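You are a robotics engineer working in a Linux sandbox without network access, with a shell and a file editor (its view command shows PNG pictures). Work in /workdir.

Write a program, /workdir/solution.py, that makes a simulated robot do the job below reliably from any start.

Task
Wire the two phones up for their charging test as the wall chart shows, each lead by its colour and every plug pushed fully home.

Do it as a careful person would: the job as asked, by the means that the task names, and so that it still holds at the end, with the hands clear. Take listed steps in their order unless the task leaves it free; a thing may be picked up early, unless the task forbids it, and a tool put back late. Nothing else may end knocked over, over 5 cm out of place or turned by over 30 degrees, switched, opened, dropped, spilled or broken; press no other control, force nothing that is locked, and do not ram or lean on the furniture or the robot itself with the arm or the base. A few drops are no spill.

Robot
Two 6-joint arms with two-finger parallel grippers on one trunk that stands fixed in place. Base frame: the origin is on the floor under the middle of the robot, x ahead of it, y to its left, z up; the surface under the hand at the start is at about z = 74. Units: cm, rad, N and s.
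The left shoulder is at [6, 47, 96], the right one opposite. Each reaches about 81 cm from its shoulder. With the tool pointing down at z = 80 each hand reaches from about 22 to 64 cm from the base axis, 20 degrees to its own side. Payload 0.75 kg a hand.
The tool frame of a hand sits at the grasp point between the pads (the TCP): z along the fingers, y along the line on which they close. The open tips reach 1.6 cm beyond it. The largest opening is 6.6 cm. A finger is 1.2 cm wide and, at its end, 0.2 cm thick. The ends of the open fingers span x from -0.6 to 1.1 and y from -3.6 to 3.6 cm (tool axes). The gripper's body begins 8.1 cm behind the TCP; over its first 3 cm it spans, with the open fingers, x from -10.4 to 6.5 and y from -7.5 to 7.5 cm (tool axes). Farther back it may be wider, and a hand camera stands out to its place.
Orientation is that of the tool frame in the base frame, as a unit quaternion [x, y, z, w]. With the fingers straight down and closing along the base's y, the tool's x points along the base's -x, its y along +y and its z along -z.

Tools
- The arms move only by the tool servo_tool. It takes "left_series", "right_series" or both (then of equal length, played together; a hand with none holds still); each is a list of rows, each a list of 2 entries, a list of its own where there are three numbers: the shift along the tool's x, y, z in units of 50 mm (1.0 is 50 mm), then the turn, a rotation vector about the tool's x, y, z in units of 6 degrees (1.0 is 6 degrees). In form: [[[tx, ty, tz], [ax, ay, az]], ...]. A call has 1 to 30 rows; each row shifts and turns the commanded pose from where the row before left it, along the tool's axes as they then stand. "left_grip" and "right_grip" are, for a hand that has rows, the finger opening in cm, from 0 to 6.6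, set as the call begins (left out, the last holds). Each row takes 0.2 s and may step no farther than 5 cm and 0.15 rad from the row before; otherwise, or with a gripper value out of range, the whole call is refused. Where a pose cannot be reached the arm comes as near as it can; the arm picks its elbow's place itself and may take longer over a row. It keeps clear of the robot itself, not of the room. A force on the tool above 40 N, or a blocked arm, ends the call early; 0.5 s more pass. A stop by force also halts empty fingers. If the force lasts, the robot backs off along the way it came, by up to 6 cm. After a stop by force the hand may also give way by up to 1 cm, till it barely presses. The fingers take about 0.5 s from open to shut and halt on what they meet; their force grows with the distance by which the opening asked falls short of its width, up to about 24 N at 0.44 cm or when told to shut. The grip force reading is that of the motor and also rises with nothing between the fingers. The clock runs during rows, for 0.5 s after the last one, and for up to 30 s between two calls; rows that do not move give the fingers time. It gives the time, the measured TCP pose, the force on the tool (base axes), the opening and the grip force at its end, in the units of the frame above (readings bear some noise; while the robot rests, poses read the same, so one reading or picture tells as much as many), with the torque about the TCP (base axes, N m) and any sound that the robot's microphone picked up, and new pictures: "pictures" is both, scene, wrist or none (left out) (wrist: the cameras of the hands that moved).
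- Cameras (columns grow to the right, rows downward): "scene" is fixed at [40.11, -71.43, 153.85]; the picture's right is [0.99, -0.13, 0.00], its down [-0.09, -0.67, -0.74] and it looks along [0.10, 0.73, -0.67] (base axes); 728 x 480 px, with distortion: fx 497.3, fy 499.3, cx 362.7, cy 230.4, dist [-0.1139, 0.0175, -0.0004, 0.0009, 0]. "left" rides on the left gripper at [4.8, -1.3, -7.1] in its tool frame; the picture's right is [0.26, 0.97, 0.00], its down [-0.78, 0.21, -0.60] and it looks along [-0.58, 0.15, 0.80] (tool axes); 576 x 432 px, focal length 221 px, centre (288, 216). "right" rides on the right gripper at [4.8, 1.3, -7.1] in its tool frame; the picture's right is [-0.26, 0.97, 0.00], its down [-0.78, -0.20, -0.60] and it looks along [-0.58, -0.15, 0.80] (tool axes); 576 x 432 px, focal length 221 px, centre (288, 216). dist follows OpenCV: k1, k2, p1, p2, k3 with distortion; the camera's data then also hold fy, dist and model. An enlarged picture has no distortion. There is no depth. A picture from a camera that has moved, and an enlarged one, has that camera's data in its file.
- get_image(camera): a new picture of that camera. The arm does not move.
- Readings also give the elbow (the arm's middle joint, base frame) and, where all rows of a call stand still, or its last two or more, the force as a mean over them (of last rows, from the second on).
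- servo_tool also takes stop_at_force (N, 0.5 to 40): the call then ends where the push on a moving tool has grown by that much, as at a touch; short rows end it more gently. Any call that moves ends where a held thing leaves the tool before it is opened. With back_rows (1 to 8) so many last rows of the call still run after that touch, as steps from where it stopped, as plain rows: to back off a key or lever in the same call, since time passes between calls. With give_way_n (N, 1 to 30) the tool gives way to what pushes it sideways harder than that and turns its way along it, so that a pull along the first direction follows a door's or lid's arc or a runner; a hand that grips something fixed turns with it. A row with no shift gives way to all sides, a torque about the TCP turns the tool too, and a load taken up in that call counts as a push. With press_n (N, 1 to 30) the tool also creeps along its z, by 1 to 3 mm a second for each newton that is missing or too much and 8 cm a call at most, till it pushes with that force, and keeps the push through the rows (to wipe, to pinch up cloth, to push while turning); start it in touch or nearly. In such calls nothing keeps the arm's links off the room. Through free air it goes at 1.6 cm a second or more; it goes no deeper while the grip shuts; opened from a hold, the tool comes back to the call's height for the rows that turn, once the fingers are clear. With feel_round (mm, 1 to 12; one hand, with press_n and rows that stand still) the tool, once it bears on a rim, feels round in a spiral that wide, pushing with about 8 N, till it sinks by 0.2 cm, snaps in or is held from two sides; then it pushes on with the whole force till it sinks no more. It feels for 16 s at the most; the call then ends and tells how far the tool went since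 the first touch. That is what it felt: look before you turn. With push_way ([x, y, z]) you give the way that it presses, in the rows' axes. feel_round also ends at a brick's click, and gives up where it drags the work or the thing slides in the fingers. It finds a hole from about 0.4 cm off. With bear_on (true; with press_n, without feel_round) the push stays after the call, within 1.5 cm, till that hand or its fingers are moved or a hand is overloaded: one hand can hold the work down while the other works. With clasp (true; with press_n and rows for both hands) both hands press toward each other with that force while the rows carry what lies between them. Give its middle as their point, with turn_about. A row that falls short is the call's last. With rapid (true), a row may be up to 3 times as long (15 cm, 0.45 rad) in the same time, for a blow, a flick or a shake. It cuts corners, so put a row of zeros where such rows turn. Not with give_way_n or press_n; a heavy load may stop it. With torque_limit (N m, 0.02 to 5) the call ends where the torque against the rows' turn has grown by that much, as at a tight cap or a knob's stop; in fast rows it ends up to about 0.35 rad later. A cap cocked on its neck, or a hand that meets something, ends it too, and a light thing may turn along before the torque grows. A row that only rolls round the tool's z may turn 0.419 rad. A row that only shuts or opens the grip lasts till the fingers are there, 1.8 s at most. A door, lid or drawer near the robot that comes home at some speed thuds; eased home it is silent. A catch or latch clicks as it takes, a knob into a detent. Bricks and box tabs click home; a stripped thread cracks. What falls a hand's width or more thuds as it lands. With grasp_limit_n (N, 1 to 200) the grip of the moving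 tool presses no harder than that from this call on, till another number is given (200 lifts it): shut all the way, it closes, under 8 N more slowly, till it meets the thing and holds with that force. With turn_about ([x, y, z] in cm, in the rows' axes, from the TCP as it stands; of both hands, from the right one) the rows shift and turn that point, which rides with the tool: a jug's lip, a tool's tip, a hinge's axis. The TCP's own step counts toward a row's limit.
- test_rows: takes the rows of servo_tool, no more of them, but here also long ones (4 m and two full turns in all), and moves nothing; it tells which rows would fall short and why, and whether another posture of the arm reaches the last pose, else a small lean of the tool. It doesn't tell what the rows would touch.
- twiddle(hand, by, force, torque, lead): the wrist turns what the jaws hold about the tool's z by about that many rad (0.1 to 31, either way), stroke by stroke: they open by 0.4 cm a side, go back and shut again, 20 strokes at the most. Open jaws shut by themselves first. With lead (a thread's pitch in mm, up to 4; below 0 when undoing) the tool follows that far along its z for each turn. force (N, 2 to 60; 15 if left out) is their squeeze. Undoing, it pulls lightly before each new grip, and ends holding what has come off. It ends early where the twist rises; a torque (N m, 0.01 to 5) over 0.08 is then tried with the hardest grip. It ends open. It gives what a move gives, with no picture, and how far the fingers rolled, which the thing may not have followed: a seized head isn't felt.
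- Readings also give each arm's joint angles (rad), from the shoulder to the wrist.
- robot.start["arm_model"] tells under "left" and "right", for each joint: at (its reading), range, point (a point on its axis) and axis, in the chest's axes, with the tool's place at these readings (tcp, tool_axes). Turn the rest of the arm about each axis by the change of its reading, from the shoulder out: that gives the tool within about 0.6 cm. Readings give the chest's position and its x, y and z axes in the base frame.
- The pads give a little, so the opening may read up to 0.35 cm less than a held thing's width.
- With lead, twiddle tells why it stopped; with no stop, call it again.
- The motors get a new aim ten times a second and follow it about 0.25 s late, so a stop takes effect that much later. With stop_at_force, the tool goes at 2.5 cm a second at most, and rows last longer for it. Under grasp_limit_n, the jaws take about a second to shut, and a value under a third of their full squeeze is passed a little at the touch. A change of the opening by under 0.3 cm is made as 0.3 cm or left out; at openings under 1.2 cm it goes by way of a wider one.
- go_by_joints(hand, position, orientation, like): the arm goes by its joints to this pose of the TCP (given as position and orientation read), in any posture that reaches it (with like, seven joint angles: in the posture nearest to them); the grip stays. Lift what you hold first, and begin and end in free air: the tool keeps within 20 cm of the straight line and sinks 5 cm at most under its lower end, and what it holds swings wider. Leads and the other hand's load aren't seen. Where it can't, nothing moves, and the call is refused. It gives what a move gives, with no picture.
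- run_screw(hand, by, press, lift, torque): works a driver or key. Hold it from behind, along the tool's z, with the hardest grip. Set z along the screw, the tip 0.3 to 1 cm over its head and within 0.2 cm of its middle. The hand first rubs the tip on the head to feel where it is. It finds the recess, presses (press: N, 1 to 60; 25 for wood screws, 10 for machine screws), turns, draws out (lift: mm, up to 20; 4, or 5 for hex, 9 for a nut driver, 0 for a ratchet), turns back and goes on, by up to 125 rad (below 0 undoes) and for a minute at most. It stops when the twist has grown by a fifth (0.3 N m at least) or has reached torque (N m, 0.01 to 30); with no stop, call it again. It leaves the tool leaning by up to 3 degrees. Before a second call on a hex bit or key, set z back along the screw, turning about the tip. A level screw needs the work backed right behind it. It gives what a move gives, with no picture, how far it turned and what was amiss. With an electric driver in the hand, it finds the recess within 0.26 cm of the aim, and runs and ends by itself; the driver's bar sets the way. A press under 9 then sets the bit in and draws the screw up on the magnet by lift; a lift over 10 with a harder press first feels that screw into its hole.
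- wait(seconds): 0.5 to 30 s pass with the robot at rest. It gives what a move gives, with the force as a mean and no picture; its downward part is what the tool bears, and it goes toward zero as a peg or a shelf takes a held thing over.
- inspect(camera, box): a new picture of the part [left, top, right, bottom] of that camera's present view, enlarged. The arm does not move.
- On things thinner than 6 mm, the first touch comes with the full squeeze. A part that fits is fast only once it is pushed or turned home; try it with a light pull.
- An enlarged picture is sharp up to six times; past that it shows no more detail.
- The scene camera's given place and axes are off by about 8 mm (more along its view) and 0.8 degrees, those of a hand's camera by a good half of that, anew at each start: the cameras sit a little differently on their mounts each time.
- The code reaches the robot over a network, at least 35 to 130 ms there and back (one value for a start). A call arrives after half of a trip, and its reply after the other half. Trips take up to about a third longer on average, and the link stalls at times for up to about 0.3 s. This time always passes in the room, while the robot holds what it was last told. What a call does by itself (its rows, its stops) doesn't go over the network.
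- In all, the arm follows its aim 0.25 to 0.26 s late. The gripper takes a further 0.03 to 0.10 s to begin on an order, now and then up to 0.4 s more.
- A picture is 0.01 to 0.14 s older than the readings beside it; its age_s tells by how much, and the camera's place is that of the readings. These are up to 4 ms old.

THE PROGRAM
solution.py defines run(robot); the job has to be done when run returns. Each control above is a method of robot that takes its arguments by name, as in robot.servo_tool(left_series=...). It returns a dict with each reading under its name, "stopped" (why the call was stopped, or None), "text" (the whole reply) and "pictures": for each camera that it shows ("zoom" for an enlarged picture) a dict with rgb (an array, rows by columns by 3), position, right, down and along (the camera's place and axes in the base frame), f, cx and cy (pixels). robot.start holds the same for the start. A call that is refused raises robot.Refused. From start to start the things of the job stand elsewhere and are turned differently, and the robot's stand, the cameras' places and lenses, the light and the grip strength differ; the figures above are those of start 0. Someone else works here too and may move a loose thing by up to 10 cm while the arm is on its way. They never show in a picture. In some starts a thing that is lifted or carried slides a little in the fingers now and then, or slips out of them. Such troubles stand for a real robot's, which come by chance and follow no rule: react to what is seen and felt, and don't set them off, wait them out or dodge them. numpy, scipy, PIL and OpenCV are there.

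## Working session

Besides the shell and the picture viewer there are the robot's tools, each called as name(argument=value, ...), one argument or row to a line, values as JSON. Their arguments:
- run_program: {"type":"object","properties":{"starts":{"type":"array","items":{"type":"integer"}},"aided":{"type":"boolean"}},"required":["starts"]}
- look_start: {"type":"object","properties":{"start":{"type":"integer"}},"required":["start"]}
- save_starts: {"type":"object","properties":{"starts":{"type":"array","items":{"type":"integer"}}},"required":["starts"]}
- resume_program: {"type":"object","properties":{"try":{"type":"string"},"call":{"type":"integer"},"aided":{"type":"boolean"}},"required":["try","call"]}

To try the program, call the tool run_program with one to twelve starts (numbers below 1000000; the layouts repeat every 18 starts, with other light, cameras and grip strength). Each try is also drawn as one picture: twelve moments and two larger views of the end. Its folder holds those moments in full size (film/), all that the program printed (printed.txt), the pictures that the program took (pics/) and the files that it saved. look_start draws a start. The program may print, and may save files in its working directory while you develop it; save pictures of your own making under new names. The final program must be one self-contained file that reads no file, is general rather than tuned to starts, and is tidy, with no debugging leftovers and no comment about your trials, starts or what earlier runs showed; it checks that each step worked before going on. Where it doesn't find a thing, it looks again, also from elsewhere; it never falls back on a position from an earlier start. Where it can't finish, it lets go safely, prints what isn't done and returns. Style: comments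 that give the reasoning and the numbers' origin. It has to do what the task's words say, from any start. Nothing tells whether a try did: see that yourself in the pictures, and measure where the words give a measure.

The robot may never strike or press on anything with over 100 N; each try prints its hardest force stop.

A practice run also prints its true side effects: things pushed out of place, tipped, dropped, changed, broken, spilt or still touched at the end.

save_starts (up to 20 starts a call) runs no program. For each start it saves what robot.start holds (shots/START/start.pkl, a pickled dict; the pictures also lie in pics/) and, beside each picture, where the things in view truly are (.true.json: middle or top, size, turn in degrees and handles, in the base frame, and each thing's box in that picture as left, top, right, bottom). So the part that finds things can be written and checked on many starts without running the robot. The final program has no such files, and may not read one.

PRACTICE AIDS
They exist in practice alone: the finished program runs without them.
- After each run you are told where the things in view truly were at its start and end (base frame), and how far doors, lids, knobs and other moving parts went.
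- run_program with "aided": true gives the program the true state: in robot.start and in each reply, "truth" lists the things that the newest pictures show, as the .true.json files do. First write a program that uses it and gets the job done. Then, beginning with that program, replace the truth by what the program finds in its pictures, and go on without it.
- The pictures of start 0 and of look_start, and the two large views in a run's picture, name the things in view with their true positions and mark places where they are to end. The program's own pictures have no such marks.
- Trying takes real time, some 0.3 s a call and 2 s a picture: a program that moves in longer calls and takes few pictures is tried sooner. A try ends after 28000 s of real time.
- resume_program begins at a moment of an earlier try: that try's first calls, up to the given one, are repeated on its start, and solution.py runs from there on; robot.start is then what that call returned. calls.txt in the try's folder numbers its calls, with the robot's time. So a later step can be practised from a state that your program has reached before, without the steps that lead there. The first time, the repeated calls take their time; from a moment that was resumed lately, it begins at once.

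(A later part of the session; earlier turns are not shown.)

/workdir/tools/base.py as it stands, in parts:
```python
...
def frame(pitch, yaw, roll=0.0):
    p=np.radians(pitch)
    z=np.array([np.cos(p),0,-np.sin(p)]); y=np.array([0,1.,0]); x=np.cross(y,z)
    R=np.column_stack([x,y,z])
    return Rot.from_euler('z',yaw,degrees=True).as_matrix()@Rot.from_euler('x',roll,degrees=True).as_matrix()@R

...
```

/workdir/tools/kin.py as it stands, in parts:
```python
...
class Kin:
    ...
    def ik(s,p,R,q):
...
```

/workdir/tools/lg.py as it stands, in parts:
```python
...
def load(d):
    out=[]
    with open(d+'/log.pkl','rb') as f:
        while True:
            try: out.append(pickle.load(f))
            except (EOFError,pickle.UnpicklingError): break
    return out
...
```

View /workdir/view/a.png

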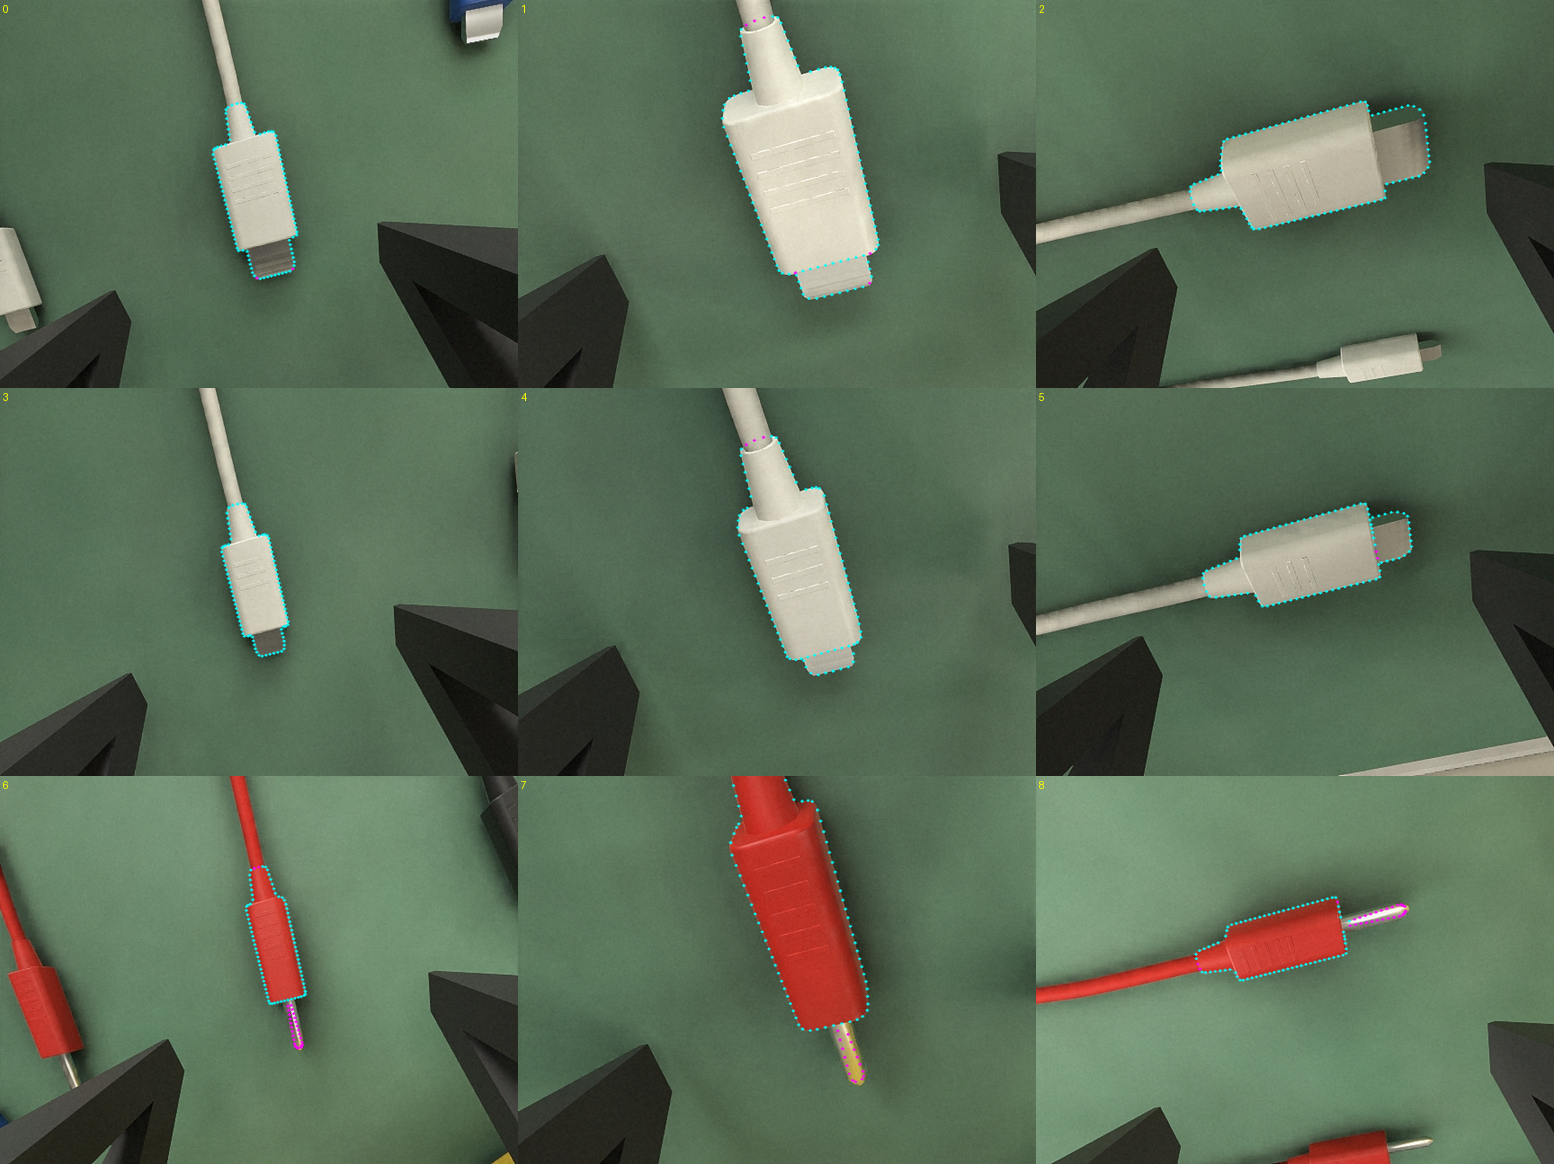

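```bash
cd /workdir
python3 - <<'E'
import sys,pickle,json; sys.path.insert(0,'tools')
from base import *
S={'charge meter':(7,[(7.6,'m-'),(3.04,'m+'),(-2.85,'A'),(-7.6,'B')]),'bench supply':(9.55,[(3,'s-'),(-3,'s+')]),'phone holder':(7.5,[(5.5,'W'),(-5.5,'Bl')])}
for s in (0,1,2,3,6,8,10,12,13,14,16):
    st=pickle.load(open(f'shots/{s}/start.pkl','rb')); T={}
    for c in('scene','left','right'):
        for t in json.load(open(f'shots/{s}/pics/000_{c}.true.json'))['things']: T[t['name']]=t
    K={h:Kin(st,h) for h in('left','right')}; print('start',s)
    for n,(d,ss) in S.items():
        if n not in T: continue
        yaw=T[n]['yaw']+90; Rz=Rot.from_euler('z',yaw,degrees=True).as_matrix()
        for y,nm in ss:
            P=np.array([*T[n]['centre'][:2],78])+Rz@[-d,y,0]; h='left' if P[1]>0 else 'right'; o=''
            for p in(40,50,60,70,80):
                R=frame(p,yaw); tcp=P+Rz@[-1.4,0,0]-R@[.3,0,1.1]
                q,e=K[h].ik(tcp,R,[.7,.5,1.2,-.8,.7,.9 if h=='left' else 1.4]); o+=f' | {p}: '+(f'{q[2]:.2f} {q[3]:5.2f} {q[4]:.2f}' if e<.01 else '--------------')
            if s in(10,14,2) or nm in('m+','A','Bl','W'): print(f'  {nm:3}{P[0]:5.1f}{P[1]:6.1f} {h[0]}',o)
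E
```

```text
start 0
  m+  51.0   8.5 l  | 40: 1.53 -1.33 0.70 | 50: 1.45 -0.96 0.66 | 60: 1.34 -0.60 0.73 | 70: 1.20 -0.33 0.88 | 80: 1.00 -0.14 1.09
  A   51.0   2.6 l  | 40: 1.25 -1.15 0.79 | 50: 1.16 -0.83 0.80 | 60: 1.02 -0.53 0.90 | 70: 0.83 -0.30 1.08 | 80: 0.49 -0.13 1.36
  W   53.7 -12.2 r  | 40: 1.61 -1.44 0.61 | 50: 1.52 -1.00 0.57 | 60: 1.40 -0.59 0.66 | 70: 1.24 -0.30 0.83 | 80: 1.04 -0.12 1.06
  Bl  53.9 -23.2 r  | 40: 1.95 -1.92 0.51 | 50: 1.86 -1.37 0.38 | 60: 1.75 -0.69 0.43 | 70: 1.61 -0.30 0.61 | 80: 1.44 -0.11 0.85
start 1
  m+  52.9   8.3 l  | 40: 1.51 -1.37 0.62 | 50: 1.42 -0.94 0.60 | 60: 1.29 -0.55 0.71 | 70: 1.12 -0.29 0.89 | 80: 0.88 -0.12 1.14
  A   52.5   2.4 l  | 40: 1.24 -1.17 0.72 | 50: 1.14 -0.81 0.75 | 60: 0.98 -0.50 0.87 | 70: 0.75 -0.28 1.09 | 80: --------------
  W   54.2 -14.2 r  | 40: 1.70 -1.61 0.52 | 50: 1.61 -1.07 0.47 | 60: 1.48 -0.58 0.57 | 70: 1.32 -0.28 0.77 | 80: 1.11 -0.11 1.01
  Bl  55.2 -25.1 r  | 40: 1.98 -2.16 0.44 | 50: 1.89 -1.48 0.28 | 60: 1.76 -0.61 0.36 | 70: 1.61 -0.24 0.59 | 80: 1.43 -0.08 0.84
start 2
  m-  51.0  -1.9 r  | 40: 1.20 -1.12 0.81 | 50: 1.11 -0.81 0.82 | 60: 0.97 -0.53 0.93 | 70: 0.77 -0.30 1.11 | 80: 0.31 -0.13 1.45
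  m+  51.0  -6.5 r  | 40: 1.44 -1.26 0.73 | 50: 1.36 -0.91 0.71 | 60: 1.24 -0.58 0.79 | 70: 1.09 -0.32 0.94 | 80: 0.87 -0.13 1.16
  A   51.0 -12.3 r  | 40: 1.69 -1.46 0.65 | 50: 1.61 -1.06 0.59 | 60: 1.51 -0.65 0.64 | 70: 1.37 -0.34 0.79 | 80: 1.20 -0.14 0.99
  B   51.0 -17.1 r  | 40: 1.85 -1.65 0.60 | 50: 1.78 -1.21 0.50 | 60: 1.68 -0.71 0.54 | 70: 1.54 -0.35 0.69 | 80: 1.38 -0.13 0.89
  s-  53.8  11.8 l  | 40: 1.39 -1.18 0.85 | 50: 1.33 -0.89 0.82 | 60: 1.24 -0.60 0.86 | 70: 1.11 -0.35 0.97 | 80: 0.94 -0.15 1.15
  s+  55.2   5.9 l  | 40: 1.02 -1.03 0.97 | 50: 0.94 -0.77 0.99 | 60: 0.81 -0.53 1.07 | 70: 0.58 -0.32 1.24 | 80: --------------
  W   54.6 -26.5 r  | 40: 1.93 -1.77 0.57 | 50: 1.86 -1.30 0.46 | 60: 1.75 -0.74 0.48 | 70: 1.62 -0.35 0.64 | 80: 1.46 -0.13 0.85
  Bl  53.1 -37.4 r  | 40: 2.21 -2.30 0.54 | 50: 2.12 -1.86 0.32 | 60: 2.01 -0.88 0.28 | 70: 1.88 -0.31 0.46 | 80: 1.73 -0.10 0.70
start 3
  m+  53.4  12.0 l  | 40: 1.57 -1.37 0.66 | 50: 1.49 -0.98 0.63 | 60: 1.38 -0.60 0.70 | 70: 1.23 -0.32 0.86 | 80: 1.03 -0.13 1.07
  A   53.6   6.1 l  | 40: 1.30 -1.18 0.75 | 50: 1.21 -0.85 0.76 | 60: 1.08 -0.54 0.86 | 70: 0.89 -0.30 1.04 | 80: 0.59 -0.13 1.30
  W   50.6  -9.9 r  | 40: 1.65 -1.46 0.62 | 50: 1.57 -1.03 0.57 | 60: 1.45 -0.61 0.64 | 70: 1.30 -0.32 0.81 | 80: 1.12 -0.13 1.03
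  Bl  51.4 -20.9 r  | 40: 1.99 -1.94 0.52 | 50: 1.91 -1.42 0.38 | 60: 1.80 -0.73 0.42 | 70: 1.66 -0.32 0.59 | 80: 1.50 -0.11 0.82
start 6
  m+  51.0   3.5 l  | 40: 1.29 -1.17 0.78 | 50: 1.21 -0.85 0.78 | 60: 1.08 -0.54 0.87 | 70: 0.90 -0.31 1.04 | 80: 0.61 -0.13 1.29
  A   51.0  -2.4 r  | 40: 1.23 -1.14 0.80 | 50: 1.14 -0.82 0.81 | 60: 1.00 -0.53 0.91 | 70: 0.80 -0.30 1.09 | 80: 0.43 -0.13 1.38
  W   50.2 -19.5 r  | 40: 1.95 -1.76 0.59 | 50: 1.88 -1.32 0.47 | 60: 1.78 -0.76 0.49 | 70: 1.65 -0.36 0.63 | 80: 1.50 -0.13 0.83
  Bl  50.2 -30.5 r  | 40: 2.23 -2.28 0.56 | 50: 2.15 -1.87 0.33 | 60: 2.05 -0.94 0.28 | 70: 1.92 -0.33 0.45 | 80: 1.77 -0.11 0.68
start 8
  m+  54.8   7.4 l  | 40: 1.28 -1.16 0.78 | 50: 1.19 -0.84 0.79 | 60: 1.06 -0.54 0.88 | 70: 0.87 -0.30 1.05 | 80: 0.57 -0.13 1.31
  A   55.3   1.6 l  | 40: 0.89 -1.00 0.92 | 50: 0.76 -0.72 0.98 | 60: 0.52 -0.47 1.15 | 70: -------------- | 80: --------------
  W   54.8 -13.2 r  | 40: 1.53 -1.34 0.68 | 50: 1.45 -0.96 0.65 | 60: 1.34 -0.59 0.73 | 70: 1.19 -0.32 0.88 | 80: 0.99 -0.13 1.10
  Bl  53.8 -24.1 r  | 40: 1.93 -1.77 0.57 | 50: 1.85 -1.30 0.45 | 60: 1.74 -0.73 0.48 | 70: 1.61 -0.34 0.64 | 80: 1.45 -0.13 0.85
start 10
  m-  53.6  -2.4 r  | 40: 1.13 -1.10 0.79 | 50: 1.03 -0.78 0.83 | 60: 0.86 -0.50 0.96 | 70: 0.58 -0.28 1.19 | 80: --------------
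  m+  53.6  -7.0 r  | 40: 1.38 -1.24 0.70 | 50: 1.28 -0.87 0.70 | 60: 1.15 -0.54 0.80 | 70: 0.97 -0.30 0.99 | 80: 0.70 -0.13 1.24
  A   53.6 -12.8 r  | 40: 1.62 -1.44 0.62 | 50: 1.54 -1.01 0.58 | 60: 1.42 -0.60 0.65 | 70: 1.27 -0.31 0.82 | 80: 1.07 -0.12 1.05
  B   53.6 -17.6 r  | 40: 1.79 -1.64 0.56 | 50: 1.71 -1.15 0.49 | 60: 1.59 -0.65 0.55 | 70: 1.45 -0.32 0.72 | 80: 1.27 -0.12 0.94
  s-  55.7  11.4 l  | 40: 1.37 -1.20 0.78 | 50: 1.29 -0.88 0.76 | 60: 1.18 -0.57 0.84 | 70: 1.02 -0.32 0.99 | 80: 0.79 -0.14 1.20
  s+  56.6   5.4 l  | 40: 1.01 -1.04 0.90 | 50: 0.90 -0.76 0.94 | 60: 0.73 -0.50 1.06 | 70: 0.38 -0.29 1.31 | 80: --------------
  W   58.5 -27.4 r  | 40: 1.81 -1.70 0.53 | 50: 1.72 -1.18 0.45 | 60: 1.60 -0.64 0.52 | 70: 1.46 -0.30 0.70 | 80: 1.28 -0.11 0.93
  Bl  56.7 -38.3 r  | 40: 2.08 -2.25 0.48 | 50: 1.99 -1.66 0.29 | 60: 1.87 -0.70 0.32 | 70: 1.73 -0.26 0.53 | 80: 1.56 -0.09 0.78
start 12
  m+  50.6  -5.8 r  | 40: 1.45 -1.28 0.71 | 50: 1.37 -0.91 0.69 | 60: 1.25 -0.57 0.77 | 70: 1.08 -0.31 0.94 | 80: 0.86 -0.13 1.16
  A   50.8 -11.7 r  | 40: 1.69 -1.48 0.63 | 50: 1.61 -1.06 0.57 | 60: 1.50 -0.64 0.63 | 70: 1.36 -0.33 0.78 | 80: 1.18 -0.13 0.99
  W   55.2 -28.3 r  | 40: 2.04 -2.34 0.43 | 50: 1.95 -1.65 0.24 | 60: 1.82 -0.60 0.31 | 70: 1.67 -0.21 0.54 | 80: 1.50 -0.07 0.81
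  Bl  56.2 -39.2 r  | 40: 2.15 -2.95 0.42 | 50: 2.06 -2.65 0.13 | 60: 1.93 -0.23 0.19 | 70: 1.78 -0.06 0.47 | 80: 1.61 -0.02 0.75
start 13
  m+  51.0   3.5 l  | 40: 1.29 -1.17 0.78 | 50: 1.21 -0.85 0.78 | 60: 1.08 -0.54 0.87 | 70: 0.90 -0.31 1.04 | 80: 0.61 -0.13 1.29
  A   51.0  -2.4 r  | 40: 1.23 -1.14 0.80 | 50: 1.14 -0.82 0.81 | 60: 1.00 -0.53 0.91 | 70: 0.80 -0.30 1.09 | 80: 0.43 -0.13 1.39
start 14
  m-  55.2  18.9 l  | 40: 1.73 -1.56 0.59 | 50: 1.65 -1.10 0.53 | 60: 1.54 -0.64 0.59 | 70: 1.40 -0.32 0.75 | 80: 1.22 -0.13 0.97
  m+  55.5  14.3 l  | 40: 1.57 -1.38 0.64 | 50: 1.48 -0.98 0.61 | 60: 1.36 -0.59 0.69 | 70: 1.21 -0.31 0.86 | 80: 1.01 -0.13 1.08
  A   55.9   8.5 l  | 40: 1.30 -1.19 0.74 | 50: 1.21 -0.84 0.75 | 60: 1.07 -0.53 0.85 | 70: 0.87 -0.29 1.04 | 80: 0.54 -0.13 1.32
  B   56.2   3.7 l  | 40: 1.02 -1.05 0.84 | 50: 0.90 -0.74 0.89 | 60: 0.71 -0.48 1.04 | 70: -------------- | 80: --------------
  s-  58.0  33.5 l  | 40: 2.01 -2.41 0.40 | 50: 1.91 -1.62 0.21 | 60: 1.78 -0.51 0.31 | 70: 1.63 -0.18 0.56 | 80: 1.44 -0.06 0.83
  s+  57.9  27.5 l  | 40: 1.91 -2.07 0.42 | 50: 1.81 -1.34 0.30 | 60: 1.68 -0.56 0.40 | 70: 1.52 -0.23 0.63 | 80: 1.33 -0.08 0.89
  W   53.8  -8.3 r  | 40: 1.41 -1.26 0.70 | 50: 1.33 -0.89 0.69 | 60: 1.20 -0.55 0.78 | 70: 1.03 -0.30 0.96 | 80: 0.78 -0.13 1.20
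  Bl  53.6 -19.3 r  | 40: 1.83 -1.68 0.56 | 50: 1.75 -1.20 0.47 | 60: 1.64 -0.67 0.53 | 70: 1.50 -0.32 0.69 | 80: 1.33 -0.12 0.91
start 16
  m+  51.6   4.9 l  | 40: 1.48 -1.37 0.57 | 50: 1.38 -0.90 0.58 | 60: 1.23 -0.51 0.70 | 70: 1.04 -0.26 0.92 | 80: 0.76 -0.11 1.19
  A   50.6  -0.9 r  | 40: 0.94 -0.99 1.04 | 50: 0.86 -0.76 1.05 | 60: 0.73 -0.53 1.13 | 70: 0.49 -0.32 1.30 | 80: --------------
  W   55.0 -17.7 r  | 40: 1.67 -1.45 0.65 | 50: 1.59 -1.05 0.59 | 60: 1.49 -0.64 0.65 | 70: 1.35 -0.34 0.80 | 80: 1.17 -0.14 1.00
  Bl  53.7 -28.6 r  | 40: 2.03 -1.91 0.56 | 50: 1.95 -1.44 0.41 | 60: 1.84 -0.79 0.42 | 70: 1.71 -0.35 0.58 | 80: 1.56 -0.12 0.79
```

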